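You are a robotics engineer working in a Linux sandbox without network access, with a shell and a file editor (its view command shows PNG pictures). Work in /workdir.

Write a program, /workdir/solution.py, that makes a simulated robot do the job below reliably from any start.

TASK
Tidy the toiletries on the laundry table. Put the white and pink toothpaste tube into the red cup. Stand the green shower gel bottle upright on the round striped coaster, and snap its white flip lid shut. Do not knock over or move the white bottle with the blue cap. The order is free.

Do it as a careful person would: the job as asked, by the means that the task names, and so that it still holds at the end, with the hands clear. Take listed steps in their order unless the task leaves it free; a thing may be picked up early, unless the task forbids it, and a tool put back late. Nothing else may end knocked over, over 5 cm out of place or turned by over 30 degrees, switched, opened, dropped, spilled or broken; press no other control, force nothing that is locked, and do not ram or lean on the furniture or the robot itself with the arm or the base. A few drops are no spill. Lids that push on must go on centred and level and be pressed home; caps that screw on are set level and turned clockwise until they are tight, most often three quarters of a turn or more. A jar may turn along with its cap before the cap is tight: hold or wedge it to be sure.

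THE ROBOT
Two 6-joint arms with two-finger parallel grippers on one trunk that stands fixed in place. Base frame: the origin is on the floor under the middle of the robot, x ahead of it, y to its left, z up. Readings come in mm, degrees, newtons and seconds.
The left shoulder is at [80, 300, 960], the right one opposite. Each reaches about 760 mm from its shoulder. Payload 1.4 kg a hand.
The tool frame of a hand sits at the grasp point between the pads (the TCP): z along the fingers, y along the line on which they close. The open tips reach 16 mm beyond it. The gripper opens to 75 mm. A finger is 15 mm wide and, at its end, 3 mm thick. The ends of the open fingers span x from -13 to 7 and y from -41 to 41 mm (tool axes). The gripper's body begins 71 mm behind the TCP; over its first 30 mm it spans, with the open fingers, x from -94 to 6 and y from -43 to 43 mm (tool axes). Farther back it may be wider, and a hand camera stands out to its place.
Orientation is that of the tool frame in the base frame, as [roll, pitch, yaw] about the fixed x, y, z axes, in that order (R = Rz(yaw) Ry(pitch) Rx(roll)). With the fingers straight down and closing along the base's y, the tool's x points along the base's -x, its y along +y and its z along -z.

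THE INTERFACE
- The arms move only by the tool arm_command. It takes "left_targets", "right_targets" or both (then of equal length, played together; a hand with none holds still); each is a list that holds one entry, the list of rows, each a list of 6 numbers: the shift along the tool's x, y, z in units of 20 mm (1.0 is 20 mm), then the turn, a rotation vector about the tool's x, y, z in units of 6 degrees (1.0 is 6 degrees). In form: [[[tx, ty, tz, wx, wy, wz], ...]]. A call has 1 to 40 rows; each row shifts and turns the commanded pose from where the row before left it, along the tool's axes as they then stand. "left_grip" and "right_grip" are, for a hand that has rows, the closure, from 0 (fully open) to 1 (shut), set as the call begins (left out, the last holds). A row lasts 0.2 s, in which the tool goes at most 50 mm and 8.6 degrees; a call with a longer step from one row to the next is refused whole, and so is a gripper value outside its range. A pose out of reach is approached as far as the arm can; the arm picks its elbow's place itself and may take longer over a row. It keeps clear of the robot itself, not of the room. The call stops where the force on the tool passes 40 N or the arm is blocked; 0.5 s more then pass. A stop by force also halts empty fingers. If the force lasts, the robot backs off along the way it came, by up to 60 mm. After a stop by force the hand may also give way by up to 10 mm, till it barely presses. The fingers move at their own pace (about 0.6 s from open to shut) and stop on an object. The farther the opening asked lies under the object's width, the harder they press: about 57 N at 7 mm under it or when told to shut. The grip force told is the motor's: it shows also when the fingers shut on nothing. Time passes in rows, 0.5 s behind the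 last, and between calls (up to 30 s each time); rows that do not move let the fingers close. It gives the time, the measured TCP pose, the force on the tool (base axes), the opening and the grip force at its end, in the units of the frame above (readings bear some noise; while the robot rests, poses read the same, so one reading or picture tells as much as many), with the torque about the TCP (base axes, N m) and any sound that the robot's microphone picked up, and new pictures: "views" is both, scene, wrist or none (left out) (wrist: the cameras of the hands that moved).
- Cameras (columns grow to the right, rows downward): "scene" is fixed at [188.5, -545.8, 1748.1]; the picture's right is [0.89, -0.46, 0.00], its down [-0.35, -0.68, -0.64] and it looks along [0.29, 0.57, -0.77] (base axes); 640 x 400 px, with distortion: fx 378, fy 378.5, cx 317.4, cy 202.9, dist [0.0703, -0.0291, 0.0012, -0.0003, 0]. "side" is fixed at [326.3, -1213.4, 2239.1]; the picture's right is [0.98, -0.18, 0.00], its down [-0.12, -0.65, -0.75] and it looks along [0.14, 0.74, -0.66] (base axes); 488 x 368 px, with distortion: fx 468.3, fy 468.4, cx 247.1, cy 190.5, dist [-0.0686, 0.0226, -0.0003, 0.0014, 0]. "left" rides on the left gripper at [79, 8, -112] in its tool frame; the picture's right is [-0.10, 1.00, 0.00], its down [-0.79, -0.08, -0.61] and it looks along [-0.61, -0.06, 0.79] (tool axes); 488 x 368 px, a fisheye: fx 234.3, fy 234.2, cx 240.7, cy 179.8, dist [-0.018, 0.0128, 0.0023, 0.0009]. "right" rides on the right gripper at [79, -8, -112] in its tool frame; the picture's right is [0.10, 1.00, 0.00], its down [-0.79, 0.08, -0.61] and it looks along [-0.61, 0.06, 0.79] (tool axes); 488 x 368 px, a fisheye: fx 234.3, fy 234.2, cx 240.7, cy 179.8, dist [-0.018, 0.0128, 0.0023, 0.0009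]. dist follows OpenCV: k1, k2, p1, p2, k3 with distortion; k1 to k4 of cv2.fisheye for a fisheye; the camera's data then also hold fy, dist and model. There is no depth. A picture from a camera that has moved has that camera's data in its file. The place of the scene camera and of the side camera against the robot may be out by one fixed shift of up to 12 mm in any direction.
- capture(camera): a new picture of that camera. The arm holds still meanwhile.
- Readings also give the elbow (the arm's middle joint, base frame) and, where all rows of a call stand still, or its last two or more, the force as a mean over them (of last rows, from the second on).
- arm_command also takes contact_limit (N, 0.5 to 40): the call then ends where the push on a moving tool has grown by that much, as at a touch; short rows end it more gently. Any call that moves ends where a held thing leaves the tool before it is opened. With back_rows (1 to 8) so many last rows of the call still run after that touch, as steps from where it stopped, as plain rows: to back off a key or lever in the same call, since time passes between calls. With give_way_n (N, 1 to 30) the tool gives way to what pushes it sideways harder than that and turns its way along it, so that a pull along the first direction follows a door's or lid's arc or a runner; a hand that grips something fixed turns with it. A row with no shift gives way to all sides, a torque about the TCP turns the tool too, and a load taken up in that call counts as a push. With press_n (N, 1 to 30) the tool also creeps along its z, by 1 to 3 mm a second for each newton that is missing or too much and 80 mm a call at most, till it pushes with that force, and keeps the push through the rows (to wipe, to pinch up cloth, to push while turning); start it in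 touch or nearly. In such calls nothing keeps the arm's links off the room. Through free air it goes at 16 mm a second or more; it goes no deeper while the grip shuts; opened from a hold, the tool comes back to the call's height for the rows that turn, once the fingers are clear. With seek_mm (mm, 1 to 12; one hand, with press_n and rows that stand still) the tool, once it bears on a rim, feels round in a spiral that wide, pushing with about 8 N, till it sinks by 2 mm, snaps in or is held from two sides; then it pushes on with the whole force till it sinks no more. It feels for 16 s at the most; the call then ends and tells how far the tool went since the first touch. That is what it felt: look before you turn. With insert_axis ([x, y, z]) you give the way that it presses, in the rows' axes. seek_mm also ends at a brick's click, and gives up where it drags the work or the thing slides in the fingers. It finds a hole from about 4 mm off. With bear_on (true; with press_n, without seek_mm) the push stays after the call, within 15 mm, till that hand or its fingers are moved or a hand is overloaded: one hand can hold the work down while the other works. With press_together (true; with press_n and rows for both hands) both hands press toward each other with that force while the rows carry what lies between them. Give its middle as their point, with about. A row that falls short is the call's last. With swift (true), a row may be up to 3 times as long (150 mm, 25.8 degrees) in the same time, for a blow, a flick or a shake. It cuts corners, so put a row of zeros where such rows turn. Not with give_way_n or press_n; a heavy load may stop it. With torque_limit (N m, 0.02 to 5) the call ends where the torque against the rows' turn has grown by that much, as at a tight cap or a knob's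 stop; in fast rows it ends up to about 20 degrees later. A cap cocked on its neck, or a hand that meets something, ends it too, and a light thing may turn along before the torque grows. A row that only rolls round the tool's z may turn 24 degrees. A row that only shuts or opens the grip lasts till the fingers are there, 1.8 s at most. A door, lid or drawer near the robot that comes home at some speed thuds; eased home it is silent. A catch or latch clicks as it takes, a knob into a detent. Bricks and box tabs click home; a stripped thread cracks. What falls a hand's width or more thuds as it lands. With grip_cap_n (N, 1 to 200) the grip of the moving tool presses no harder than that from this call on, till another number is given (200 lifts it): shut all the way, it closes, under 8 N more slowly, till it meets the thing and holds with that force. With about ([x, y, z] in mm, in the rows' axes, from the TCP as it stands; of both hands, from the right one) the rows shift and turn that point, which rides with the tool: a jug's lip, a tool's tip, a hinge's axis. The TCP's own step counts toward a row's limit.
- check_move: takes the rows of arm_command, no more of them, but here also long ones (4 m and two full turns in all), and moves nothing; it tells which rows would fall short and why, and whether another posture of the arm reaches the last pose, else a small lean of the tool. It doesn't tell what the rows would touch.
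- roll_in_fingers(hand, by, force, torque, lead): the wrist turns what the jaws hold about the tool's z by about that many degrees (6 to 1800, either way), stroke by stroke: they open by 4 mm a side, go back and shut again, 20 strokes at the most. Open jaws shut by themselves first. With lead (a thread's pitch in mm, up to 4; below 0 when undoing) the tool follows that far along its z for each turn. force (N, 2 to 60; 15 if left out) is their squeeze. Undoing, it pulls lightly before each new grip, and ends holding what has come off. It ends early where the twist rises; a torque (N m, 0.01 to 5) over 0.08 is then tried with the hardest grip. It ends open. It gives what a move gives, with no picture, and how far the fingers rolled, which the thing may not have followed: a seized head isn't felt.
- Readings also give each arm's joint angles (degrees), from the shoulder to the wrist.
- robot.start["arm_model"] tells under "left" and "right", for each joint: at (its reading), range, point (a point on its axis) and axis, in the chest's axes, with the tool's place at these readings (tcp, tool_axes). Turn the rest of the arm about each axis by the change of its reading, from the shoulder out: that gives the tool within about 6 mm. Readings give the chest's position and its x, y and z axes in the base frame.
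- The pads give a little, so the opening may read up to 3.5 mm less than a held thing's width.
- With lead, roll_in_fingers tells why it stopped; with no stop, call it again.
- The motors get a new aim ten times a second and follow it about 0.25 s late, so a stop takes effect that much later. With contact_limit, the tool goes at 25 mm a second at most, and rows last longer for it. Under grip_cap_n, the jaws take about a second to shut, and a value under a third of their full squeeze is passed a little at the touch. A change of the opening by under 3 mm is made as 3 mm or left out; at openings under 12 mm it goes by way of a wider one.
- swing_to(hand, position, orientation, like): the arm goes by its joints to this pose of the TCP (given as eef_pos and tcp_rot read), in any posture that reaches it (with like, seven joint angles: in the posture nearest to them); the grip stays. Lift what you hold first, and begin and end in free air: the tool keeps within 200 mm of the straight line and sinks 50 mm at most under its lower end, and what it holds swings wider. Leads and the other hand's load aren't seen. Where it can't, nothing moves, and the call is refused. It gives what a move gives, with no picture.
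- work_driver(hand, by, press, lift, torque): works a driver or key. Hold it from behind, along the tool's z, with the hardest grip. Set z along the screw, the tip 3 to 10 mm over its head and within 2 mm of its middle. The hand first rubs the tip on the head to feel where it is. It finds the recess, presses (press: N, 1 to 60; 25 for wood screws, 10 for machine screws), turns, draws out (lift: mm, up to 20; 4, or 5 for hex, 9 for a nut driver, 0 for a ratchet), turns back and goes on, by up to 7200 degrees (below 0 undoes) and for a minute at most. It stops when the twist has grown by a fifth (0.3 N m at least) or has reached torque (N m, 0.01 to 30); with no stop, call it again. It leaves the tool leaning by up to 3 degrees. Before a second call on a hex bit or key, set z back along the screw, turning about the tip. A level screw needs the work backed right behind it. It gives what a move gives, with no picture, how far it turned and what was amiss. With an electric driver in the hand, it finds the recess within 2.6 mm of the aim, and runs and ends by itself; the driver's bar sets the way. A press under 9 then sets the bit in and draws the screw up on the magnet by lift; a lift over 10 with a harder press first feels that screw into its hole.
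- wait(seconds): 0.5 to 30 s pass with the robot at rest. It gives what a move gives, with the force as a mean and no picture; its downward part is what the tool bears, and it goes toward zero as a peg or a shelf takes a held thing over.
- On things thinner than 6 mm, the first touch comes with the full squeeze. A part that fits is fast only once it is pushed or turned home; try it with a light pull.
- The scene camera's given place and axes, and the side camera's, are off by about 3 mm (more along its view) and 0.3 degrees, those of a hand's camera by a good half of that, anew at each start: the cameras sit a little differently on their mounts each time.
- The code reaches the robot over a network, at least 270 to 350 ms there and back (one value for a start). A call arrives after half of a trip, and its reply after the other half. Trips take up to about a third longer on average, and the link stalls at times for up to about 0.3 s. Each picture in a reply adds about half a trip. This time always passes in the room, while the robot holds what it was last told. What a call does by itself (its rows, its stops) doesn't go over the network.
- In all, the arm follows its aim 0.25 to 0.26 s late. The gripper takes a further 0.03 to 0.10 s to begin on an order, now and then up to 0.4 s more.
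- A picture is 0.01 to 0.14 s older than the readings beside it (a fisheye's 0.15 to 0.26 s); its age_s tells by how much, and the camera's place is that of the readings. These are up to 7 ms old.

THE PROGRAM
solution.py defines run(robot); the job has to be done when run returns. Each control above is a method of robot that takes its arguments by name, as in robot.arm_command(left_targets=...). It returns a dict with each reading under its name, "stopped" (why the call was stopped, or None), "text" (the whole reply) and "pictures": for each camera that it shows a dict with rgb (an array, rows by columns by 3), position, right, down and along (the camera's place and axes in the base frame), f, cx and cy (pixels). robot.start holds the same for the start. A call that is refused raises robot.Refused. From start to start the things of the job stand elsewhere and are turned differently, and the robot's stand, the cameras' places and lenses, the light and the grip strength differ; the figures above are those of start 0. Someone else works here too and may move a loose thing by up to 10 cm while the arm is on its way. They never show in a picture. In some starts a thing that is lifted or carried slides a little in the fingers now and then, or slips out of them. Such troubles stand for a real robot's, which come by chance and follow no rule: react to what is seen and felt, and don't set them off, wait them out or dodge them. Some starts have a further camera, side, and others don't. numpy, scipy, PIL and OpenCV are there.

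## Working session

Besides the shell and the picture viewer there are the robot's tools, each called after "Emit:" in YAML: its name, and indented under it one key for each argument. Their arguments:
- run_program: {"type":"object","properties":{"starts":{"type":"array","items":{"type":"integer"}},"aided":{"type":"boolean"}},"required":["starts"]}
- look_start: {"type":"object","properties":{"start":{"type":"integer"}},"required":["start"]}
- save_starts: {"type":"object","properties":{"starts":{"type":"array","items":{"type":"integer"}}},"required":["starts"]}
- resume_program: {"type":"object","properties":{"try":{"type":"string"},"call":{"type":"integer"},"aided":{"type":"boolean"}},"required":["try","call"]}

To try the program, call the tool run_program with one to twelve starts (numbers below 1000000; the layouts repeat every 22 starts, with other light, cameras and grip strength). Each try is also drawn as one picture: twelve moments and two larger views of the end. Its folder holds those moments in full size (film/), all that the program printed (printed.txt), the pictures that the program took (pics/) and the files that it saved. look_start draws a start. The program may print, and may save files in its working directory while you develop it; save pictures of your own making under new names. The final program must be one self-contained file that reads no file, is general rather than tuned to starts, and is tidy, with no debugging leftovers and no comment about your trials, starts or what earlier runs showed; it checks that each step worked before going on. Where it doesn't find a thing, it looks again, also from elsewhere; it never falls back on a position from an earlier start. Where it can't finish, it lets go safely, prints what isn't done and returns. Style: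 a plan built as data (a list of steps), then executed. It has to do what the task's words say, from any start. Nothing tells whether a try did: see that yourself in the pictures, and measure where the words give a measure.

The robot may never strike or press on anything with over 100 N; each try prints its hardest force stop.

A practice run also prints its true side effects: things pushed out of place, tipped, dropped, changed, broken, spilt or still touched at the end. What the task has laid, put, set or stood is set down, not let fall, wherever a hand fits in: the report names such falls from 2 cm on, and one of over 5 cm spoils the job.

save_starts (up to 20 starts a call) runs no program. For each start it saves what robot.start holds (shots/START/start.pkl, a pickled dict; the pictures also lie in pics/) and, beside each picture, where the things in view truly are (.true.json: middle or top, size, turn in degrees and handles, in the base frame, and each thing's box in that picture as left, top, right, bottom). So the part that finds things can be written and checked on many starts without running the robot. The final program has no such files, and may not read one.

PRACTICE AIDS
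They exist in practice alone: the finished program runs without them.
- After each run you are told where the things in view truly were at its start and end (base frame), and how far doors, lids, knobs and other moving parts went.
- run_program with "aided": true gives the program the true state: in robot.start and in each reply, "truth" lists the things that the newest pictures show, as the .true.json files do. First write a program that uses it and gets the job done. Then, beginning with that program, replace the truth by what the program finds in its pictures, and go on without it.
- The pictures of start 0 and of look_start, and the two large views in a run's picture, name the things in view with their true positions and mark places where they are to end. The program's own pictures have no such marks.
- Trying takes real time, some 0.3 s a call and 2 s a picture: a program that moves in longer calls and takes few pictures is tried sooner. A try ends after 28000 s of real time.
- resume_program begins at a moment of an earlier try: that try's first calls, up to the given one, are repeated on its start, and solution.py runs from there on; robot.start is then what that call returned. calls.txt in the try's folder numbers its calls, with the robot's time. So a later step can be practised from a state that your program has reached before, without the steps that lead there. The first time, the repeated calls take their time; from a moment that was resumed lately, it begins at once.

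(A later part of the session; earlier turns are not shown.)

```bash
cd /workdir && cat src/1_base.py src/2_things.py src/3_view.py
```

```text
"""Tidy the toiletries: shut the gel bottle's lid, stand it on the coaster, put the tube in the cup.

The things are found by fitting their known shapes to the edges in all pictures at once; the
same fit tells how far the cameras and the arms' joints are off. Units: mm, degrees, newtons.
A pose is a 4 x 4 matrix in the base frame.
"""
import itertools
from collections import Counter, namedtuple
from contextlib import suppress

import cv2
import numpy as np
from scipy.sparse.csgraph import dijkstra
from scipy.spatial.distance import cdist
from scipy.spatial.transform import Rotation

TABLE = 900.0                                   # height of the table top
UP = np.array([0.0, 0.0, 1.0])
RAD = np.pi / 180


class Trouble(Exception):
    """An attempt at a step didn't work; the step may be tried anew."""


# ---------------------------------------------------------------- geometry

def unit(v):
    return v / (np.linalg.norm(v, axis=-1, keepdims=True) + 1e-12)


def ramp(v, zero, one):
    return np.clip((v - zero) / (one - zero), 0, 1)


def turn(axes, degrees):
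    return Rotation.from_euler(axes, degrees, degrees=True).as_matrix()


def pose(place=(0, 0, 0), axes=np.eye(3)):
    """A pose, or a stack of them."""
    place, axes = np.asarray(place, float), np.asarray(axes, float)
    T = np.zeros(np.broadcast_shapes(place.shape[:-1], axes.shape[:-2]) + (4, 4))
    T[..., :3, :3], T[..., :3, 3], T[..., 3, 3] = axes, place, 1
    return T


def inverse(T):
    back = np.swapaxes(T[..., :3, :3], -1, -2)
    return pose(-(back @ T[..., :3, 3:])[..., 0], back)


def apply(T, points):
    return np.asarray(points, float) @ T[:3, :3].T + T[:3, 3]


def placed(poses, points):
    """The same points in each of a stack of poses."""
    return points @ np.swapaxes(poses[..., :3, :3], -1, -2) + poses[..., None, :3, 3]


def shifted(T, by):
    return pose(T[..., :3, 3] + by, T[..., :3, :3])


def backed(T, by):
    """T drawn back along its own z."""
    return shifted(T, -by * T[..., :3, 2])


def nudged(T, step):
    """T shifted by step[:3] and turned about its own origin by step[3:] (radians)."""
    return pose(T[..., :3, 3] + step[:3], Rotation.from_rotvec(step[3:]).as_matrix() @ T[..., :3, :3])


def difference(T, origin):
    """The step that nudges origin into T."""
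    return np.r_[T[:3, 3] - origin[:3, 3],
                 Rotation.from_matrix(T[:3, :3] @ origin[:3, :3].T).as_rotvec()]


def effort(poses, others):
    """A length that stands for the shift and the turn between poses."""
    cosine = ((poses[..., :3, :3] * others[..., :3, :3]).sum((-1, -2)) - 1) / 2
    return np.hypot(np.linalg.norm(poses[..., :3, 3] - others[..., :3, 3], axis=-1),
                    150 * np.arccos(np.clip(cosine, -1, 1)))


def between(start, end, stride, swing):
    """Evenly spaced poses after start, up to and with end."""
    step = difference(end, start)
    count = int(max(np.linalg.norm(step[:3]) / stride, np.linalg.norm(step[3:]) / RAD / swing)) + 1
    part = np.arange(1, count + 1)[:, None] / count
    return pose(start[:3, 3] + part * step[:3],
                Rotation.from_rotvec(part * step[3:]).as_matrix() @ start[:3, :3])


def pointing(heading, dip):
    """Tool axes: fingers toward the heading, dipped below level, closing sideways."""
    a, d = np.broadcast_arrays(np.radians(heading), np.radians(dip))
    z = np.stack([np.cos(a) * np.cos(d), np.sin(a) * np.cos(d), -np.sin(d)], -1)
    y = np.stack([-np.sin(a), np.cos(a), 0 * a], -1)
    return np.stack([np.cross(y, z), y, z], -1)


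def grid(*ranges):
    """All combinations of these values, as one flat array for each."""
    return [values.ravel() for values in np.meshgrid(*ranges, indexing="ij")]


def bearing(v):
    return np.degrees(np.arctan2(v[..., 1], v[..., 0]))


def spread(*sigmas):
    """Variances from three lengths and three angles."""
    return (np.array(sigmas, float) * [1, 1, 1, RAD, RAD, RAD]) ** 2


# ---------------------------------------------------------------- the things

WHITE, GREEN, RED, GLAZE, PINK, BLUE, DARK, MOTLEY, STRIPED = range(9)


class Shape:
    """A body lofted through rings (height, half width, half depth), with painted patches.

    A patch is (colour, from height, to height, from angle, to angle). MOTLEY and STRIPED faces
    show no edge that can be relied on.
    """

    def __init__(self, rings, colour, patches=(), power=2.0):
        self.rings, self.power = np.array(rings, float), power
        self.low, self.high, self.radius = rings[0][0], rings[-1][0], self.rings[:, 1:].max()
        marks = np.unique(np.r_[self.rings[:, 0], [z for p in patches for z in p[1:3]]])
        levels = [np.linspace(a, b, int((b - a) / 5) + 1, endpoint=False)
                  for a, b in zip(marks, marks[1:])]
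        levels = np.concatenate([[self.low], *levels, [self.high, self.high]])
        angles = np.unique(np.r_[np.arange(0, 360, 7.5), [a % 360 for p in patches for a in p[3:]]])
        wide, deep = self.half(levels)
        wide[[0, -1]] = deep[[0, -1]] = 0
        c, s = np.cos(angles * RAD), np.sin(angles * RAD)
        r = (abs(c) ** power + abs(s) ** power) ** (-1 / power)
        here = np.stack([np.outer(wide, r * c), np.outer(deep, r * s), np.outer(levels, 1 + 0 * r)], -1)
        onward = np.roll(here, -1, 1)

        area = np.cross(onward[1:] - here[:-1], here[1:] - onward[:-1]).reshape(-1, 3) / 2
        self.area, self.normal = np.linalg.norm(area, axis=1), unit(area)
        self.centre = ((here[1:] + here[:-1] + onward[1:] + onward[:-1]) / 4).reshape(-1, 3)
        self.colour = np.full(len(area), colour)
        around = np.tile(angles + np.diff(np.r_[angles, 360]) / 2, len(levels) - 1)
        for paint, z0, z1, a0, a1 in patches:
            within = (z0 <= self.centre[:, 2]) & (self.centre[:, 2] <= z1)
            self.colour[within & ((around - a0) % 360 < a1 - a0)] = paint

        faces = np.arange(len(area)).reshape(len(levels) - 1, -1)
        self.sides = (np.r_[faces[1:-1].ravel(), faces[:-1].ravel()],
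                      np.r_[np.roll(faces, 1, 1)[1:-1].ravel(), faces[1:].ravel()])
        tails = np.concatenate([here[1:-2], here[1:-1]]).reshape(-1, 3)
        heads = np.concatenate([here[2:-1], onward[1:-1]]).reshape(-1, 3)
        self.middle, self.edge = (tails + heads) / 2, heads - tails
        self.skin = here[np.linspace(1, len(levels) - 2, len(levels) // 5 + 2).astype(int), ::6].reshape(-1, 3)

    def half(self, z):
        return (np.interp(z, self.rings[:, 0], self.rings[:, 1]),
                np.interp(z, self.rings[:, 0], self.rings[:, 2]))

    def outline(self, eye):
        """The edges that show from the eye: points, outward normals, inner colours, lengths."""
        ray = unit(eye - self.middle)
        n1, n2 = (self.normal[side] for side in self.sides)
        c1, c2 = (self.colour[side] for side in self.sides)
        d1, d2 = (n1 * ray).sum(1), (n2 * ray).sum(1)
        rim = (d1 > 0) != (d2 > 0)
        border = (np.minimum(d1, d2) > 0.3) & ((c1 == WHITE) != (c2 == WHITE))
        first = np.where(rim, d1 > 0, c1 != WHITE)
        colour = np.where(first, c1, c2)
        k = np.flatnonzero((rim | border) & (colour < MOTLEY))
        across = np.cross(self.edge[k], ray[k])
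        onward = self.centre[self.sides[1][k]] - self.centre[self.sides[0][k]]
        sign = np.sign((across * onward).sum(1)) * np.where(first[k], 1, -1)
        out = np.where(rim[k, None], abs(d2[k, None]) * n1[k] + abs(d1[k, None]) * n2[k],
                       across * sign[:, None])
        return self.middle[k], unit(out), colour[k], np.linalg.norm(across, axis=1)

    def hides(self, eye, points):
        """Which of the points lie behind or in this body, seen from the eye."""
        ray = eye - points + 1e-6
        flat = (ray[:, :2] ** 2).sum(1)
        nearest, half = -(points[:, :2] * ray[:, :2]).sum(1) / flat, self.radius / np.sqrt(flat)
        ends = np.sort((np.array([[self.low], [self.high]]) - points[:, 2]) / ray[:, 2], axis=0)
        enter = np.maximum(np.maximum(nearest - half, ends[0]), 0)
        leave = np.minimum(np.minimum(nearest + half, ends[1]), 1)
        hidden = leave > enter
        along = np.linspace(enter[hidden], leave[hidden], 15, axis=1)
        p = points[hidden, None] + along[..., None] * ray[hidden, None]
        wide, deep = self.half(p[..., 2])
        hidden[hidden] = ((abs(p[..., 0]) / (wide + 0.5)) ** self.power
                          + (abs(p[..., 1]) / np.maximum(deep + 0.5, 3)) ** self.power < 1).any(1)
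        return hidden

    def distance(self, points):
        x, y, z = np.moveaxis(points, -1, 0)
        wide, deep = self.half(z)
        side = np.hypot(np.maximum(abs(x) - wide + deep, 0), y) - deep
        end = np.maximum(self.low - z, z - self.high)
        return np.where((side > 0) & (end > 0), np.hypot(side, end), np.maximum(side, end))


SHAPES = {
    "gel": Shape([(0, 29.5, 17.5), (4, 33, 19.8), (21, 33.2, 21), (35, 33.4, 21.3), (50, 32.2, 20.7),
                  (65, 29.8, 19.2), (80, 31.2, 20.2), (95, 33.2, 20.5), (110, 33.5, 20.3),
                  (122, 32.6, 19.8), (131, 28.3, 17.2), (140, 23.7, 16.4), (148, 19.2, 16.4),
                  (155, 15.8, 15.6), (163, 14.4, 14)],
                 GREEN, [(WHITE, 21, 95, 35, 145), (WHITE, 21, 95, 215, 325)], power=2.6),
    "collar": Shape([(161, 19.3, 19.3), (174.8, 19.3, 19.3)], WHITE),
    "lid": Shape([(175, 19, 19), (184.4, 19, 19)], WHITE),
    "tube": Shape([(0, 17.2, 17.2), (22, 17, 17), (38, 17.8, 17.8), (55, 18.6, 17.5), (70, 19.7, 16),
                   (85, 21.6, 13.3), (100, 23.3, 9.9), (120, 25.6, 4.5), (140, 27.4, 1.2),
                   (165, 27.9, 0.9)],
                  WHITE, [(PINK, 22, 38, 0, 360), (PINK, 160.7, 165, 0, 360),
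                          (PINK, 38, 63, 196, 344), (MOTLEY, 63, 82, 196, 344),
                          (PINK, 38, 63, 78, 101), (MOTLEY, 63, 82, 78, 101)]),
    "cup": Shape([(0, 29, 29), (12, 32.8, 32.8), (25, 38.2, 38.2), (40, 39.4, 39.4),
                  (60, 39.8, 39.8), (89.5, 42.3, 42.3)], GLAZE, [(RED, 84, 89.5, 0, 360)]),
    "coaster": Shape([(0, 57.2, 57.2), (7.9, 57.2, 57.2), (8, 44, 44), (8.1, 26, 26)],
                     DARK, [(STRIPED, 8, 8.1, 0, 360)]),
    "cleaner": Shape([(0, 38, 38), (150, 38, 38), (180, 20, 20), (193, 17, 17)], MOTLEY),
    "cap": Shape([(191.7, 19.4, 19.4), (213.6, 19.4, 19.4)], BLUE),
}
COASTER_TOP, CUP_RIM = 8.0, 89.5
HINGE = np.array([0, 19.5, 177.0])              # of the flip lid; its axis is the bottle's x


def circle(radius, height, colour, weight, count=8):
    return [(radius * np.cos(a), radius * np.sin(a), height, colour, weight / count)
            for a in np.arange(count) * 2 * np.pi / count]


# For each thing: its parts; clues (x, y, z, colour, weight) for finding it in a picture; the
# turns to try when it stands; and, if it can fall over, the height and slope of its lying axis.
KINDS = {
    "cup": dict(parts=["cup"], turns=[0],
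                clues=circle(22, 25, RED, 0.5, 4) + circle(30, 75, RED, 0.5, 4)
                + circle(75, 45, RED, -1)),
    "cleaner": dict(parts=["cleaner", "cap"], turns=[0],
                    clues=circle(8, 203, BLUE, 0.8, 4) + circle(50, 203, BLUE, -0.8, 4)
                    + [(0, 0, 150, WHITE, 0.2)]),
    "bottle": dict(parts=["gel", "collar", "lid"], turns=range(0, 180, 45), lying=(21, 0),
                   weight=2.5, middle=75, squeeze=45, lying_grips=[(170, 0), (95, 20)],
                   clues=[(0, 0, z, GREEN, 0.25) for z in (2, 110, 128, 145)]
                   + [(0, 0, z, GREEN, -0.5) for z in (-45, 200)]),
    "coaster": dict(parts=["coaster"], turns=[0],
                    clues=circle(15, 8, STRIPED, 0.3, 4) + circle(38, 8, STRIPED, 0.7, 12)
                    + circle(80, 0, STRIPED, -1, 12)),
    "tube": dict(parts=["tube"], turns=range(0, 360, 45), lying=(18, 6),
                 weight=1.0, middle=55, squeeze=14, lying_grips=[(104, 0), (92, 4), (45, 8)],
                 clues=circle(10, 30, PINK, 0.8, 4) + [(0, 0, 163, PINK, 0.3)]
                 + [(0, 0, z, WHITE, 0.1) for z in (105, 135)]
                 + [(0, 0, z, PINK, -0.3) for z in (-25, 110)]),
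}


class Thing:
    def __init__(self, name):
        self.name, self.kind = name, KINDS[name]
        self.pose = None                        # of the middle of its foot, z along its axis
        self.lid = None                         # the lid's angle, once it has been seen
        self.seen = 0                           # the last look's verdict on that pose

    @property
    def place(self):
        return self.pose[:3, 3]

    @property
    def lean(self):
        return np.degrees(np.arccos(np.clip(self.pose[2, 2], -1, 1)))

    @property
    def lies(self):
        return self.lean > 40

    def parts(self):
        for part in self.kind["parts"]:
            if part != "lid":
                yield SHAPES[part], self.pose
            elif self.lid is not None:
                yield SHAPES[part], self.pose @ pose(HINGE, turn("x", -self.lid)) @ pose(-HINGE)

    def skin(self):
        """Points spread over its surface, in its own frame."""
        return np.concatenate([apply(inverse(self.pose) @ T, shape.skin) for shape, T in self.parts()])

    def distance(self, points):
        return np.min([shape.distance(apply(inverse(T), points)) for shape, T in self.parts()], 0)

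    def postures(self):
        """The ways in which it can rest on the table, at x = y = 0, in groups that look alike."""
        yield [pose(TABLE * UP, turn("z", yaw)) for yaw in self.kind["turns"]]
        if "lying" in self.kind:
            height, slope = self.kind["lying"]
            for yaw in range(0, 360, 20):
                yield [pose((TABLE + height) * UP, turn("zxz", [roll, 90 + slope, yaw]))
                       for roll in (0, 180)]


# ---------------------------------------------------------------- pictures

TELLING = (GREEN, RED, GLAZE, PINK, BLUE, STRIPED)      # colours that tell a thing from its surroundings
# How much of an edge of each colour is usually found. The cup's glaze mirrors the table.
CRISPNESS = {WHITE: 0.45, GREEN: 0.65, RED: 0.9, GLAZE: 0.28, PINK: 0.47, BLUE: 0.9, DARK: 0.62}


class View:
    """One picture, sorted into colours, with the camera that took it."""

    def __init__(self, picture, links):
        self.lens, self.links = picture, links
        axes = np.column_stack([picture[k] for k in ("right", "down", "along")])
        self.told = pose(picture["position"], Rotation.from_matrix(axes).as_matrix())
        self.pose = self.told

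        rgb = np.asarray(picture["rgb"], np.float32)
        some = rgb[::3, ::3].reshape(-1, 3)
        light = some.mean(1)
        pale = (np.ptp(some, axis=1) < 0.35 * some.max(1)) & (light >= np.percentile(light, 55))
        white = np.median(some[pale], 0) if pale.any() else np.float32(180)
        self.rgb = cv2.GaussianBlur(rgb / white, (0, 0), 0.6)
        top = self.rgb.max(-1)
        r, g, b = np.moveaxis(self.rgb, -1, 0) / (top + 0.06)
        vivid = np.ptp(self.rgb, axis=-1) / (top + 0.06)
        green, blue = ramp(g - np.maximum(r, b), 0.15, 0.35), ramp(b - np.maximum(r, g), 0.15, 0.35)
        red = ramp(r - g, 0.35, 0.5) * ramp(b - g, 0.08, 0.02)
        self.colours = {
            WHITE: ramp(top, 0.3, 0.42) * ramp(vivid, 0.25, 0.12),
            GREEN: green,
            RED: red,
            GLAZE: red,
            PINK: ramp(r - g, 0.08, 0.2) * ramp(r - g, 0.62, 0.52)
            * ramp((b - g + 0.02) / (abs(r - g) + 0.05), -0.1, 0.2),
            BLUE: blue,
            DARK: ramp(top, 0.55, 0.35) * (1 - np.maximum(green, blue)),
            STRIPED: np.maximum(self.stripes(2.5), self.stripes(6)),
        }
        self.blurred = {colour: cv2.blur(share, (3, 3)) for colour, share in self.colours.items()}
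        hands = ramp(top, 0.33, 0.25) * ramp(vivid, 0.45, 0.3)
        cabinet = ramp(g - b, 0.17, 0.22) * ramp(r - g, 0.1, 0.15) * ramp(r - g, 0.5, 0.42)
        self.blind = np.maximum(hands, cv2.morphologyEx(cabinet, cv2.MORPH_OPEN, np.ones((9, 9), np.uint8)))

    def stripes(self, blur):
        """Where the picture is full of contrast and, on the whole, of a warm brown."""
        mean = cv2.GaussianBlur(self.rgb, (0, 0), blur)
        top = mean.max(-1) + 0.06
        r, g, b = np.moveaxis(mean, -1, 0) / top
        contrast = cv2.GaussianBlur(np.linalg.norm(self.rgb - mean, axis=-1), (0, 0), blur) / top
        return (ramp(abs(r - g - 0.21), 0.14, 0.08) * ramp(abs(g - b - 0.17), 0.13, 0.07)
                * ramp(contrast, 0.08, 0.13))

    @property
    def eye(self):
        return self.pose[:3, 3]

    def pixels(self, points):
        x, y, z = np.moveaxis((points - self.eye) @ self.pose[:3, :3], -1, 0)
        k = self.lens["dist"]
        if self.lens["model"] == "fisheye":
            r = np.hypot(x, y) + 1e-9
            angle = np.arctan2(r, z)
            gain = angle * np.polyval([k[3], k[2], k[1], k[0], 1], angle ** 2) / r
            u, v, outside = x * gain, y * gain, angle > 1.1
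        else:
            x, y = x / np.maximum(z, 1), y / np.maximum(z, 1)
            r2 = x * x + y * y
            gain = np.polyval([k[4], k[1], k[0], 1], r2)
            u = x * gain + 2 * k[2] * x * y + k[3] * (r2 + 2 * x * x)
            v = y * gain + 2 * k[3] * x * y + k[2] * (r2 + 2 * y * y)
            outside = r2 > 1.6
        uv = np.stack([self.lens["f"] * u + self.lens["cx"], self.lens["fy"] * v + self.lens["cy"]], -1)
        return np.where(outside[..., None], -99, uv).astype(np.float32)

    @staticmethod
    def read(image, pixels, outside=0):
        return cv2.remap(image, pixels[..., 0], pixels[..., 1], cv2.INTER_LINEAR, borderValue=outside)

    def pixel_size(self, points):
        return np.linalg.norm(points - self.eye, axis=-1) / self.lens["f"]

    def shows(self, points, things=(), own=None):
        """Which of the points lie in the picture, hidden neither by the things nor by an arm."""
        uv = self.pixels(points)
        free = ((uv > 1) & (uv < np.array(self.rgb.shape[1::-1]) - 2)).all(1)
        ray = points - self.eye
        along = np.clip((self.links - self.eye) @ ray.T / (ray ** 2).sum(1), 0, 1)
        miss = np.linalg.norm(self.eye + along[..., None] * ray - self.links[:, None], axis=-1)
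        free &= (miss > LINK_RADIUS).all(0)
        for shape, T in (part for thing in things for part in thing.parts()):
            if shape is not own and free.any():
                back = inverse(T)
                free[free] = ~shape.hides(apply(back, self.eye), apply(back, points[free]))
        return free

    def edges(self, thing, things, reach, only=None):
        """Looks for the thing's edges within reach pixels of where its pose puts them.

        Gives the points, their outward normals, and for each: by how many pixels the picture's
        edge lies farther out, how sure that is, its length in pixels as far as it shows, and how
        sure such an edge usually is.
        """
        found = []
        for shape, T in thing.parts():
            if only in (None, shape):
                points, out, colour, length = shape.outline(apply(inverse(T), self.eye))
                points, out = apply(T, points), out @ T[:3, :3].T
                keep = (colour != WHITE) | (reach <= 4)
                keep[keep] = self.shows(points[keep], things, shape)
                found.append((points[keep], out[keep], colour[keep], length[keep]))
        points, out, colour, length = map(np.concatenate, zip(*found))
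        if not len(points):
            return points, out, length, length, length, length
        size = self.pixel_size(points)
        ladder = np.arange(-reach - 2, reach + 2.1, 0.5)
        uv = self.pixels(points[:, None] + ladder[:, None] * (out * size[:, None])[:, None])
        rgb, blind = self.read(self.rgb, uv), self.read(self.blind, uv, 1)
        own, usual = np.zeros_like(blind), np.zeros(len(points))
        for c in np.unique(colour):
            own[colour == c], usual[colour == c] = self.read(self.colours[c], uv[colour == c]), CRISPNESS[c]

        white = (colour == WHITE)[:, None]
        step = np.linalg.norm(rgb[:, 5:-3] - rgb[:, 3:-5], axis=-1)
        sure = (np.maximum(own[:, 1:-7], own[:, 2:-6])
                * np.where(white, 1, 1 - np.minimum(own[:, 7:-1], own[:, 8:]))
                * (1 - np.maximum(blind[:, 7:-1], blind[:, 8:]))
                * np.where(white, 0.6 * ramp(step, 0.012, 0.07), ramp(step, 0.03, 0.12)))
        sure = sure[:, 1:-1] * (step[:, 1:-1] >= step[:, :-2]) * (step[:, 1:-1] > step[:, 2:])
        ladder, n = ladder[5:-5], np.arange(len(points))
        best = np.argmax(sure * np.sqrt(step[:, 1:-1]) / (1 + (1.5 * ladder / reach) ** 2), 1)
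        a, b, c = (step[n, best + i] for i in range(3))
        off = ladder[best] + 0.25 * np.clip((a - c) / np.minimum(a - 2 * b + c, -1e-9), -1, 1)
        shown = 1 - blind[:, blind.shape[1] // 2 + 3]
        return points, out, off, sure[n, best], length / size * shown, usual

    def match(self, thing, things, only=None):
        """Pixels of the thing's outline that the picture bears out, and how many it should."""
        points, _, off, sure, length, usual = self.edges(thing, things, 3, only)
        slack = np.hypot(0.8, 1.0 / self.pixel_size(points))
        return np.array([length @ (sure * np.exp(-0.5 * (off / slack) ** 2)), length @ usual])

    def colour_match(self, thing, things):
        """Pixels of the thing's coloured faces that have their colour, and all that should show."""
        sums = np.zeros(2)
        for shape, T in thing.parts():
            facing = (shape.normal * unit(apply(inverse(T), self.eye) - shape.centre)).sum(1)
            k = np.flatnonzero((facing > 0.3) & np.isin(shape.colour, TELLING))[::3]
            k = k[self.shows(apply(T, shape.centre[k]), things, shape)]
            if len(k):
                points = apply(T, shape.centre[k])
                uv = self.pixels(points)[None]
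                area = 3 * shape.area[k] * facing[k] / self.pixel_size(points) ** 2
                area = area * (1 - self.read(self.blind, uv, 1)[0])
                sums += area @ self.read(self.colours[shape.colour[k[0]]], uv)[0], area.sum()
        return sums


def edge_equations(view, thing, things, reach):
    """What the view says about the thing: normal equations over the steps of both poses."""
    points, out, off, sure, length, _ = view.edges(thing, things, reach)
    size = view.pixel_size(points)
    weight = (sure * np.minimum(length, 6) / 12 / (0.5 ** 2 + (0.5 / size) ** 2)
              / (1 + (off / (0.3 * reach)) ** 2) * min(1, (4 / reach) ** 2))
    slope = np.c_[out, np.cross(points - thing.place, out),
                  -out, -np.cross(points - view.eye, out)] / size[:, None]
    return slope.T @ (slope * weight[:, None]), slope.T @ (weight * off)
```

```bash
cd /workdir && cat src/4_arm.py src/5_world.py
```

```text
# ---------------------------------------------------------------- the arms

BASES = {"left": np.array([60.0, 300, 960]), "right": np.array([60.0, -300, 960])}
SHOULDER, UPPER_ARM, FOREARM, WRIST_LINK = 20.0, 264.0, 252.2, 74.0
ELBOW_BEND = 13.76 * RAD                        # the elbow's reading when the arm is straight
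WRIST_TO_TCP = np.array([44.0, 0, 166.4])
JOINT_RANGES = np.array([[-100, -88, 21.5, -87.5, -87.5, -117], [100, 118, 175, 87.5, 87.5, 117]]) * RAD
ROOM_WORTH = np.array([1, 1, 0.6, 1, 1, 1])     # near the stretch, the elbow's degrees add little reach
STIFFNESS = np.array([80, 80, 80, 10, 10, 10]) * 1000.0         # of the joints, N mm a radian
MOST_WIND_UP = 16 * RAD                         # beyond this a joint counts as blocked
LINK_RADIUS = 40.0
FRICTION = 0.3 * RAD                            # a joint stops about this short of its command
FULLY_OPEN = 75.0
FINGERTIP = np.array([6.0, 0, 16])              # the lowest edge of the shut fingers
FINGER_FLANK = np.array([7.0, 0, 2])            # a point on their flat underside
OPEN_TIPS = np.array([(x, y, 16.0) for x in (-13, 7) for y in (-41, 41)])

# Balls (x, y, z, radius) that cover a finger (y counted from its pad) and the rest of the hand.
FINGER_BALLS = np.array([(-3, 2, 9, 9), (-6, 6, -8, 11), (-7, 11, -28, 13), (-28, 9, -28, 12),
                         (-8, 16, -52, 15), (-35, 16, -52, 15), (-60, 15, -55, 15), (-82, 15, -58, 14)])
HAND_BALLS = np.array([(x, y, -88, 22) for x in (-14, -44, -74) for y in (-23, 23)]
                      + [(-44, 0, z, 34) for z in (-125, -165, -205)]
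                      + [(20, 0, -125, 12), (50, 0, -125, 12), (87, 0, -124, 23)])


def joint_angles(side, T):
    """Joint angles (radians) for poses of the tool; out of reach, the arm is straight."""
    wrist = T[..., :3, 3] - T[..., :3, :3] @ WRIST_TO_TCP - BASES[side]
    x, z = T[..., :3, 0], T[..., :3, 2]
    ahead = unit(wrist * [1, 1, 0])
    sideways = np.arcsin(np.clip((z * np.cross(UP, ahead)).sum(-1), -1, 1))
    pitch = (np.arctan2((z * ahead).sum(-1), z[..., 2]) + np.pi / 3) % (2 * np.pi) - np.pi / 3
    out = (wrist * ahead).sum(-1) - SHOULDER - WRIST_LINK * np.sin(pitch)
    high = wrist[..., 2] - WRIST_LINK * np.cos(pitch)
    far = np.hypot(out, high)

    def corner(a, b, opposite):
        return np.arccos(np.clip((a * a + b * b - opposite ** 2) / (2 * a * b), -1, 1))

    shoulder = np.arctan2(out, high) - corner(UPPER_ARM, far, FOREARM)
    elbow = np.pi - corner(UPPER_ARM, FOREARM, far) + ELBOW_BEND
    unrolled = ahead * np.cos(pitch)[..., None] - UP * np.sin(pitch)[..., None]
    roll = np.arctan2((x * np.cross(z, unrolled)).sum(-1), (x * unrolled).sum(-1))
    angles = [bearing(ahead) * RAD, shoulder, elbow, pitch - shoulder - elbow, sideways, roll]
    return np.stack(angles, -1)


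def skeleton(side, angles):
    """For joint angles: a point on each joint's axis, the axes, and the tool's pose."""
    heading, shoulder, elbow, nod, sideways, roll = np.moveaxis(angles, -1, 0)[..., None]
    ahead = np.concatenate([np.cos(heading), np.sin(heading), 0 * heading], -1)
    across = np.cross(UP, ahead)

    def along(pitch):
        return ahead * np.sin(pitch) + UP * np.cos(pitch)

    pitch = shoulder + elbow + nod
    points = list(itertools.accumulate([
        BASES[side] + 0 * ahead, SHOULDER * ahead, UPPER_ARM * along(shoulder),
        FOREARM * along(shoulder + elbow - ELBOW_BEND), WRIST_LINK * along(pitch), 0 * ahead]))
    z = along(pitch) * np.cos(sideways) + across * np.sin(sideways)
    unrolled = along(pitch + np.pi / 2)
    x = unrolled * np.cos(roll) + np.cross(z, unrolled) * np.sin(roll)
    axes = np.stack([x, np.cross(z, x), z], -1)
    return (np.stack(points, -2), np.stack([UP + 0 * z, across, across, across, -unrolled, z], -2),
            pose(points[-1] + axes @ WRIST_TO_TCP, axes))


def links(points):
    """Middles of balls along the upper arm and the forearm."""
    part = np.linspace(0, 1, 6)[:, None]
    return np.concatenate([points[..., i, None, :] * (1 - part) + points[..., i + 1, None, :] * part
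                           for i in (1, 2)], -2)


def levers(side, T, point):
    """The torque on each joint for each newton that this point of the tool lifts."""
    points, axes, _ = skeleton(side, joint_angles(side, T))
    place = T[..., :3, :3] @ point + T[..., :3, 3]
    return np.cross(axes, place[..., None, :] - points)[..., 2]


class Arm:
    """One arm. Its poses are true ones: the readings with the estimated errors taken out."""

    def __init__(self, robot, side):
        self.robot, self.side, self.base = robot, side, BASES[side]
        self.home = pose(self.base + [200, 0, 170], pointing(-self.base[1] / 15, 50))
        self.errors = np.zeros(9)               # offsets of the six joints, then a fixed shift
        self.rest = np.zeros(6)                 # what these left unexplained at the last look
        self.held, self.grip = None, None       # the thing in the hand and its pose in the tool
        self.lift = 0.0                         # upward force that the command is set to exert
        self.clicked = False                    # whether a click has been heard
        self.take(robot.start)
        self.command = self.reading             # the pose that the arm was last told to take
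        self.mount = inverse(self.reading) @ View(robot.start["pictures"][side], None).told

    def take(self, reply):
        self.reply = reply
        self.reading = pose(reply[self.side + "_eef_pos"], turn("xyz", reply[self.side + "_tcp_rot"]))
        self.opening = reply[self.side + "_opening"]
        self.clicked |= "click" in str(reply.get("heard"))

    def model(self):
        angles = joint_angles(self.side, self.reading) + self.errors[:6]
        points, axes, tool = skeleton(self.side, angles)
        return points + self.errors[6:], axes, shifted(tool, self.errors[6:])

    def first_doubt(self):
        """Covariance of the errors: the wrist is degrees off, yet the tool's first place is good."""
        points, axes, tool = self.model()
        mix = np.diag(np.r_[np.array([0.6, 0.6, 0.7, 2.6, 2.2, 2.6]) * RAD, 2.5, 2.5, 2.5])
        mix[6:, :6] = -np.cross(axes, tool[:3, 3] - points).T @ mix[:6, :6]
        return mix @ mix.T

    @property
    def pose(self):
        return nudged(self.model()[2], self.rest)

    @property
    def weight(self):
        return self.held.kind["weight"] if self.held else 0.0

    def angles_for(self, T, lift=0.0):
        """The joint angles to ask for so that the tool truly comes to T, exerting this lift.

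        The joints are springs: they have to be wound up by the torque that they are to give.
        """
        point = FINGERTIP if self.held is None else apply(self.grip, self.held.kind["middle"] * UP)
        T = shifted(nudged(T, -self.rest), -self.errors[6:])
        return (joint_angles(self.side, T) - self.errors[:6]
                + lift * levers(self.side, T, point) / STIFFNESS)

    def leeway(self, T, lift=0.0):
        """For poses of the tool: the least room that is left in any joint, in degrees."""
        angles = self.angles_for(T, lift)
        room = np.minimum(angles - JOINT_RANGES[0], JOINT_RANGES[1] - angles) / RAD
        return (room * ROOM_WORTH).min(-1)

    def balls(self, T, opening):
        """Middles and radii of balls that cover fingers, hand and arm, for poses of the tool."""
        finger = FINGER_BALLS + [0, opening / 2, 0, 0]
        hand = np.concatenate([finger, finger * [1, -1, 1, 1], HAND_BALLS])
        points, axes, _ = skeleton(self.side, joint_angles(self.side, T))
        motor = points[..., 4:5, :] + 68 * axes[..., 4:5, :]
        middles = np.concatenate([placed(T, hand[:, :3]), motor, links(points)], -2)
        return middles, np.r_[hand[:, 3], np.full(middles.shape[-2] - len(hand), LINK_RADIUS)]

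    def send(self, way, stride=25.0, lift=None, trim=None, **options):
        """Sends the tool through these poses, while the lift changes evenly to a new one.

        Gives the reason if the move ended early.
        """
        poses = [self.pose]
        for goal in way:
            poses += list(between(poses[-1], goal, stride, stride / 4))
        lift = self.weight if lift is None else lift
        poses += [poses[-1]] * (int(abs(lift - self.lift) / 2) + 2 - len(poses))
        lifts = np.linspace(self.lift, lift, len(poses))[:, None]
        angles = self.angles_for(np.array(poses), lifts)
        if trim is None:
            trim = np.clip(angles[-1] - angles[max(len(angles) - 3, 0)], -FRICTION, FRICTION)
        self.lift = lift
        return self.play(skeleton(self.side, np.clip(angles[1:] + trim, *JOINT_RANGES))[2], **options)

    def play(self, aims, still=1, opening=None, **options):
        """Leads the command through these poses, in rows; gives the reason if that ended early."""
        poses = [self.command]
        for aim in aims:
            poses += list(between(poses[-1], aim, 45, 8))
        poses = np.array(poses + [poses[-1]] * still)
        steps = inverse(poses[:-1]) @ poses[1:]
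        twists = Rotation.from_matrix(steps[:, :3, :3]).as_rotvec(degrees=True)
        rows = np.c_[steps[:, :3, 3] / 20, twists / 6].round(6).tolist()
        if opening is not None:
            options[self.side + "_grip"] = float(np.clip(1 - opening / FULLY_OPEN, 0, 1))
        for first in range(0, len(rows), 40):
            reply = self.robot.arm_command(**{self.side + "_targets": [rows[first:first + 40]]}, **options)
            self.take(reply)
            if reply["stopped"]:
                self.command, self.lift = self.reading, 0.0
                return reply["stopped"]
            if "out of reach" in reply["text"]:
                self.command = skeleton(self.side, self.angles_for(self.pose, self.lift))[2]
                return "a pose is out of reach"
        self.command = poses[-1]
        return None

    def move(self, way, **options):
        stopped = self.send(way, **options)
        if stopped:
            raise Trouble(f"the {self.side} arm stopped: {stopped}")

    def settle(self, goal, within=2.0):
        """Takes out what friction has left between the tool, in free air, and its goal."""
        for _ in range(3):
            if effort(self.pose, goal) > within:
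                lag = self.angles_for(goal) - self.angles_for(self.pose)
                told = joint_angles(self.side, self.command) - self.angles_for(goal, self.lift)
                self.move([goal], trim=np.clip(told + 0.8 * lag, -4 * FRICTION, 4 * FRICTION))

    def fingers(self, opening, **options):
        """Opens or shuts the fingers while the arm stands still."""
        self.play([], still=5, opening=opening, **options)


# ---------------------------------------------------------------- what is where

STANDS = spread(40, 40, 0.5, 0.3, 0.3, 40)      # how freely a thing that rests is first fitted
LOOSE = spread(25, 25, 6, 10, 10, 25)           # the same for one that lies or leans
SET_DOWN = spread(6, 6, 1, 0.7, 0.7, 8)
HELD = spread(6, 6, 8, 5, 5, 8)
WANDER = spread(1, 1, 0, 0, 0, 1.5)             # doubt added to a resting thing at each look
ARM_REST = spread(1.6, 1.6, 1.6, 0.4, 0.4, 0.4)    # error of a hand that joint offsets don't explain
SEARCH_GRID = np.stack(np.meshgrid(np.arange(280, 1020, 6.0), np.arange(-640, 560, 6.0), [0.0]), -1)[:, :, 0]


class FixedCamera:
    def __init__(self, name, picture):
        self.name, self.pose = name, View(picture, None).told


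class World:
    """A Kalman filter over the poses of the things and fixed cameras and the arms' joint offsets."""

    def __init__(self, robot):
        self.robot = robot
        self.arms = {side: Arm(robot, side) for side in BASES}
        self.things = {name: Thing(name) for name in KINDS}
        self.cameras = [FixedCamera(name, picture) for name, picture in robot.start["pictures"].items()
                        if name not in BASES]
        nodes = [*self.cameras, *self.arms.values(), *self.things.values()]
        sizes = [9 if isinstance(node, Arm) else 6 for node in nodes]
        self.slot = dict(zip(nodes, np.split(np.arange(sum(sizes)), np.cumsum(sizes))))
        self.doubt = np.eye(sum(sizes))
        self.moved = np.zeros(sum(sizes))       # how far the present look has shifted the estimates
        for camera in self.cameras:
            self.forget(camera, spread(3.5, 3.5, 3.5, 0.35, 0.35, 0.35))
        for one, other in itertools.product(self.cameras, repeat=2):
            self.doubt[self.slot[one][:3], self.slot[other][:3]] += 6.0 ** 2
        for arm in self.arms.values():
            self.doubt[np.ix_(self.slot[arm], self.slot[arm])] = arm.first_doubt()
        self.views = {}

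    def forget(self, node, variances):
        k = self.slot[node]
        self.doubt[k, :] = self.doubt[:, k] = self.moved[k] = 0
        self.doubt[k, k] = variances

    @property
    def known(self):
        return [thing for thing in self.things.values() if thing.pose is not None]

    def holder(self, thing):
        return next((arm for arm in self.arms.values() if arm.held is thing), None)

    def release(self, arm):
        """Notes that the hand no longer holds its thing, which then rests on what is under it."""
        thing, arm.held, cup = arm.held, None, self.things["cup"]
        thing.pose = arm.pose @ arm.grip
        if thing.lean > 10 or cup.pose is not None and np.hypot(*(thing.place - cup.place)[:2]) < 45:
            self.forget(thing, HELD)
        else:
            yaw = turn("z", bearing(thing.pose[:3, 0]))
            thing.pose = self.supported(thing, pose([*thing.place[:2], TABLE], yaw))
            self.forget(thing, SET_DOWN)
        return thing

    def drop_denied(self):
        for thing in self.known:
            if thing.seen < 0:
                thing.pose = None

    def look(self, *arms, pictures=None):
        """Takes in new pictures from the fixed cameras and from the hands of these arms."""
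        sources = {**{camera.name: camera for camera in self.cameras}, **{arm.side: arm for arm in arms}}
        pictures = pictures or {name: self.robot.capture(camera=name)["pictures"][name] for name in sources}
        hiding = np.concatenate([links(arm.model()[0]) for arm in self.arms.values()])
        self.views = {}
        for name, source in sources.items():
            view = self.views[source] = View(pictures[name], hiding)
            if source in arms:
                source.reading = view.told @ inverse(source.mount)
            view.pose = source.pose @ source.mount if source in arms else source.pose

        for thing in self.known:
            arm = self.holder(thing)
            if arm:
                thing.pose = arm.pose @ arm.grip
                self.forget(thing, HELD)
            else:
                self.doubt[self.slot[thing], self.slot[thing]] += WANDER
        for arm in arms:
            if self.doubt[self.slot[arm][5], self.slot[arm][5]] > (2 * RAD) ** 2:
                self.align(arm)
        self.fuse((8, 6, 4, 3))
        for thing in [*self.things.values(), *(t for t in self.things.values() if t.pose is None)]:
            if (thing.pose is None or self.holder(thing) or self.verdict(thing) < 1) and self.search(thing):
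                self.fuse((6, 4, 3))
        self.doubt, self.moved = self.fuse((3,)), 0 * self.moved
        for thing in self.known:
            thing.seen = self.verdict(thing)
            arm = self.holder(thing)
            if arm:
                arm.grip = inverse(arm.pose) @ thing.pose
        bottle = self.things["bottle"]
        if bottle.pose is not None and bottle.seen > 0 and bottle.lid != 0:
            self.read_lid(bottle)

    def match(self, thing, only=None):
        return sum(view.match(thing, self.known, only) for view in self.views.values())

    def merit(self, thing):
        """How much more speaks for the thing's pose than against it, in pixels of outline."""
        good, due = self.match(thing)
        return good - 0.45 * due

    def verdict(self, thing):
        """1 if the pictures bear out the thing's pose, -1 if they deny it, 0 if they leave it open."""
        good, due = self.match(thing)
        right, area = sum(view.colour_match(thing, self.known) for view in self.views.values())
        if good > 0.5 * due + 8 and right > 0.45 * area - 5:
            return 1
        return -1 if good < 0.25 * due - 8 or right < 0.2 * area - 10 else 0

    def fit(self, thing, start, freedom, reaches):
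        """Fits the thing alone, from this pose; gives its merit there."""
        thing.pose = start
        for reach in reaches:
            H, g = np.diag(1 / freedom), -difference(thing.pose, start) / freedom
            for view in self.views.values():
                more_H, more_g = edge_equations(view, thing, self.known, reach)
                H, g = H + more_H[:6, :6], g + more_g[:6]
            thing.pose = nudged(thing.pose, np.linalg.solve(H, g))
        return self.merit(thing)

    def search(self, thing):
        """Searches for a better pose of the thing, near the old one first; tells whether it found one."""
        before, best = thing.pose, None
        least = -np.inf if before is None else self.merit(thing) + 10
        postures = [] if self.holder(thing) else list(thing.postures())
        for guesses in (list(self.near_guesses(thing)), self.table_guesses(thing, postures[:1], STANDS),
                        self.table_guesses(thing, postures[1:], LOOSE)):
            for start, freedom in guesses:
                merit = self.fit(thing, start, freedom, (12, 8, 5, 4, 3))
                if before is not None:
                    merit -= np.linalg.norm(thing.place - before[:3, 3]) / 12
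                if merit > least and self.verdict(thing) > 0:
                    least, best = merit, (thing.pose, freedom, self.match(thing))
            if best and best[2][0] > 0.75 * best[2][1] + 10:
                break
        thing.pose = best[0] if best else before
        if best:
            self.forget(thing, best[1])
        return bool(best)

    def near_guesses(self, thing):
        """Poses into which the thing may have slid or swung in the hand, or settled in the cup."""
        arm, cup = self.holder(thing), self.things["cup"]
        if arm:
            wide = range(-84, 85, 12) if self.verdict(thing) < 1 else ()
            for slide, swing in [*itertools.product((0, 12, 24, 36), (0, -12, 12)), *((0, a) for a in wide)]:
                yield shifted(arm.pose @ pose(axes=turn("y", swing)) @ arm.grip, -slide * UP), HELD
        elif thing.name == "tube" and thing.pose is not None and cup.pose is not None:
            yaw = bearing(thing.pose[:3, 1]) - 90
            for toward, lean in [(0, 0), *((toward, 16) for toward in range(0, 360, 60))]:
                foot = turn("z", toward) @ [-lean / 2, 0, 5 + lean / 4]
                yield pose(cup.place + foot, turn("zyz", [yaw - toward, lean, toward])), HELD

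    def table_guesses(self, thing, groups, freedom):
        """Poses from these groups, at the places where the thing's colours best fit the pictures."""
        peaks = []
        for group in groups:
            score = np.zeros(SEARCH_GRID.shape[:2], np.float32)
            for view in self.views.values():
                here = sum(weight * view.read(view.blurred[colour],
                                              view.pixels(SEARCH_GRID + apply(group[0], spot)))
                           for *spot, colour, weight in thing.kind["clues"])
                score = np.maximum(np.maximum(score, here), 0.7 * score + 0.3 * here)
            for _ in range(4 if len(groups) == 1 else 1):
                at = np.unravel_index(score.argmax(), score.shape)
                peaks.append((score[at], SEARCH_GRID[at], group))
                score[np.linalg.norm(SEARCH_GRID - SEARCH_GRID[at], axis=-1) < 45] = 0
        peaks.sort(key=lambda peak: -peak[0])
        for value, place, group in peaks[:5]:
            if value > max(0.2, 0.5 * peaks[0][0]):
                yield from ((self.supported(thing, shifted(T, place)), freedom) for T in group)

    def supported(self, thing, T):
        """A pose on the table, raised if the coaster is under it."""
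        coaster = self.things["coaster"]
        if thing is coaster or coaster.pose is None or np.hypot(*(T[:2, 3] - coaster.place[:2])) > 45:
            return T
        return shifted(T, COASTER_TOP * UP)

    def align(self, arm):
        """Roughly finds the joint offsets of an arm whose camera may still be degrees off."""
        view, freedom, tried = self.views[arm], spread(8, 8, 8, 4, 4, 4), []
        told = view.pose
        for x, y in ((0, 0), (4, 0), (-4, 0), (0, 4), (0, -4)):
            view.pose = told @ pose(axes=turn("xy", [x, y]))
            for reach in (24, 20, 14, 10, 6, 4, 3):
                H, g = np.diag(1 / freedom), -difference(view.pose, told) / freedom
                for thing in self.known:
                    more_H, more_g = edge_equations(view, thing, self.known, reach)
                    H, g = H + more_H[6:, 6:], g + more_g[6:]
                view.pose = nudged(view.pose, np.linalg.solve(H, g))
            tried.append((sum(view.match(thing, self.known)[0] for thing in self.known), view.pose))
        view.pose = max(tried, key=lambda t: t[0])[1]

    def fuse(self, reaches):
        """Fits all poses and offsets to the views together; gives the doubt that is then left."""
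        size = len(self.doubt)
        arms = [source for source in self.views if isinstance(source, Arm)]
        slot = {**self.slot, **{view: self.slot[source] for source, view in self.views.items()},
                **{self.views[arm]: size + 6 * i + np.arange(6) for i, arm in enumerate(arms)}}
        prior = np.linalg.inv(self.doubt)
        for reach in reaches:
            H, g = np.zeros((size + 6 * len(arms),) * 2), np.zeros(size + 6 * len(arms))
            H[:size, :size], g[:size] = prior, -prior @ self.moved
            for view, thing in itertools.product(self.views.values(), self.known):
                k = np.r_[slot[thing], slot[view]]
                more_H, more_g = edge_equations(view, thing, self.known, reach)
                H[np.ix_(k, k)] += more_H
                g[k] += more_g
            for arm in arms:
                view, (points, axes, tool) = self.views[arm], arm.model()
                k = np.r_[slot[arm], slot[view]]
                slope = np.c_[np.r_[np.cross(axes, view.eye - points).T, axes.T], np.eye(6, 3), -np.eye(6)]
                H[np.ix_(k, k)] += slope.T @ (slope / ARM_REST[:, None])
                g[k] += slope.T @ (difference(view.pose, tool @ arm.mount) / ARM_REST)
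            step = np.linalg.solve(H, g)
            self.moved += step[:size]
            for node in [*self.cameras, *self.known, *self.views.values()]:
                node.pose = nudged(node.pose, step[slot[node]])
            for arm in self.arms.values():
                arm.errors = arm.errors + step[slot[arm]]
        for arm in arms:
            arm.rest = difference(self.views[arm].pose @ inverse(arm.mount), arm.model()[2])
        return np.linalg.inv(H)[:size, :size]

    def read_lid(self, bottle):
        """Finds on which side the lid is hinged and how far it is open."""
        first, tried = bottle.pose, []
        for flip, angle in itertools.product((0, 180), range(5, 125, 5)):
            bottle.pose, bottle.lid = first @ pose(axes=turn("z", flip)), angle
            good, due = self.match(bottle, SHAPES["lid"])
            tried.append((good - 0.45 * due, bottle.pose, angle))
        _, bottle.pose, bottle.lid = max(tried, key=lambda t: t[0])
```

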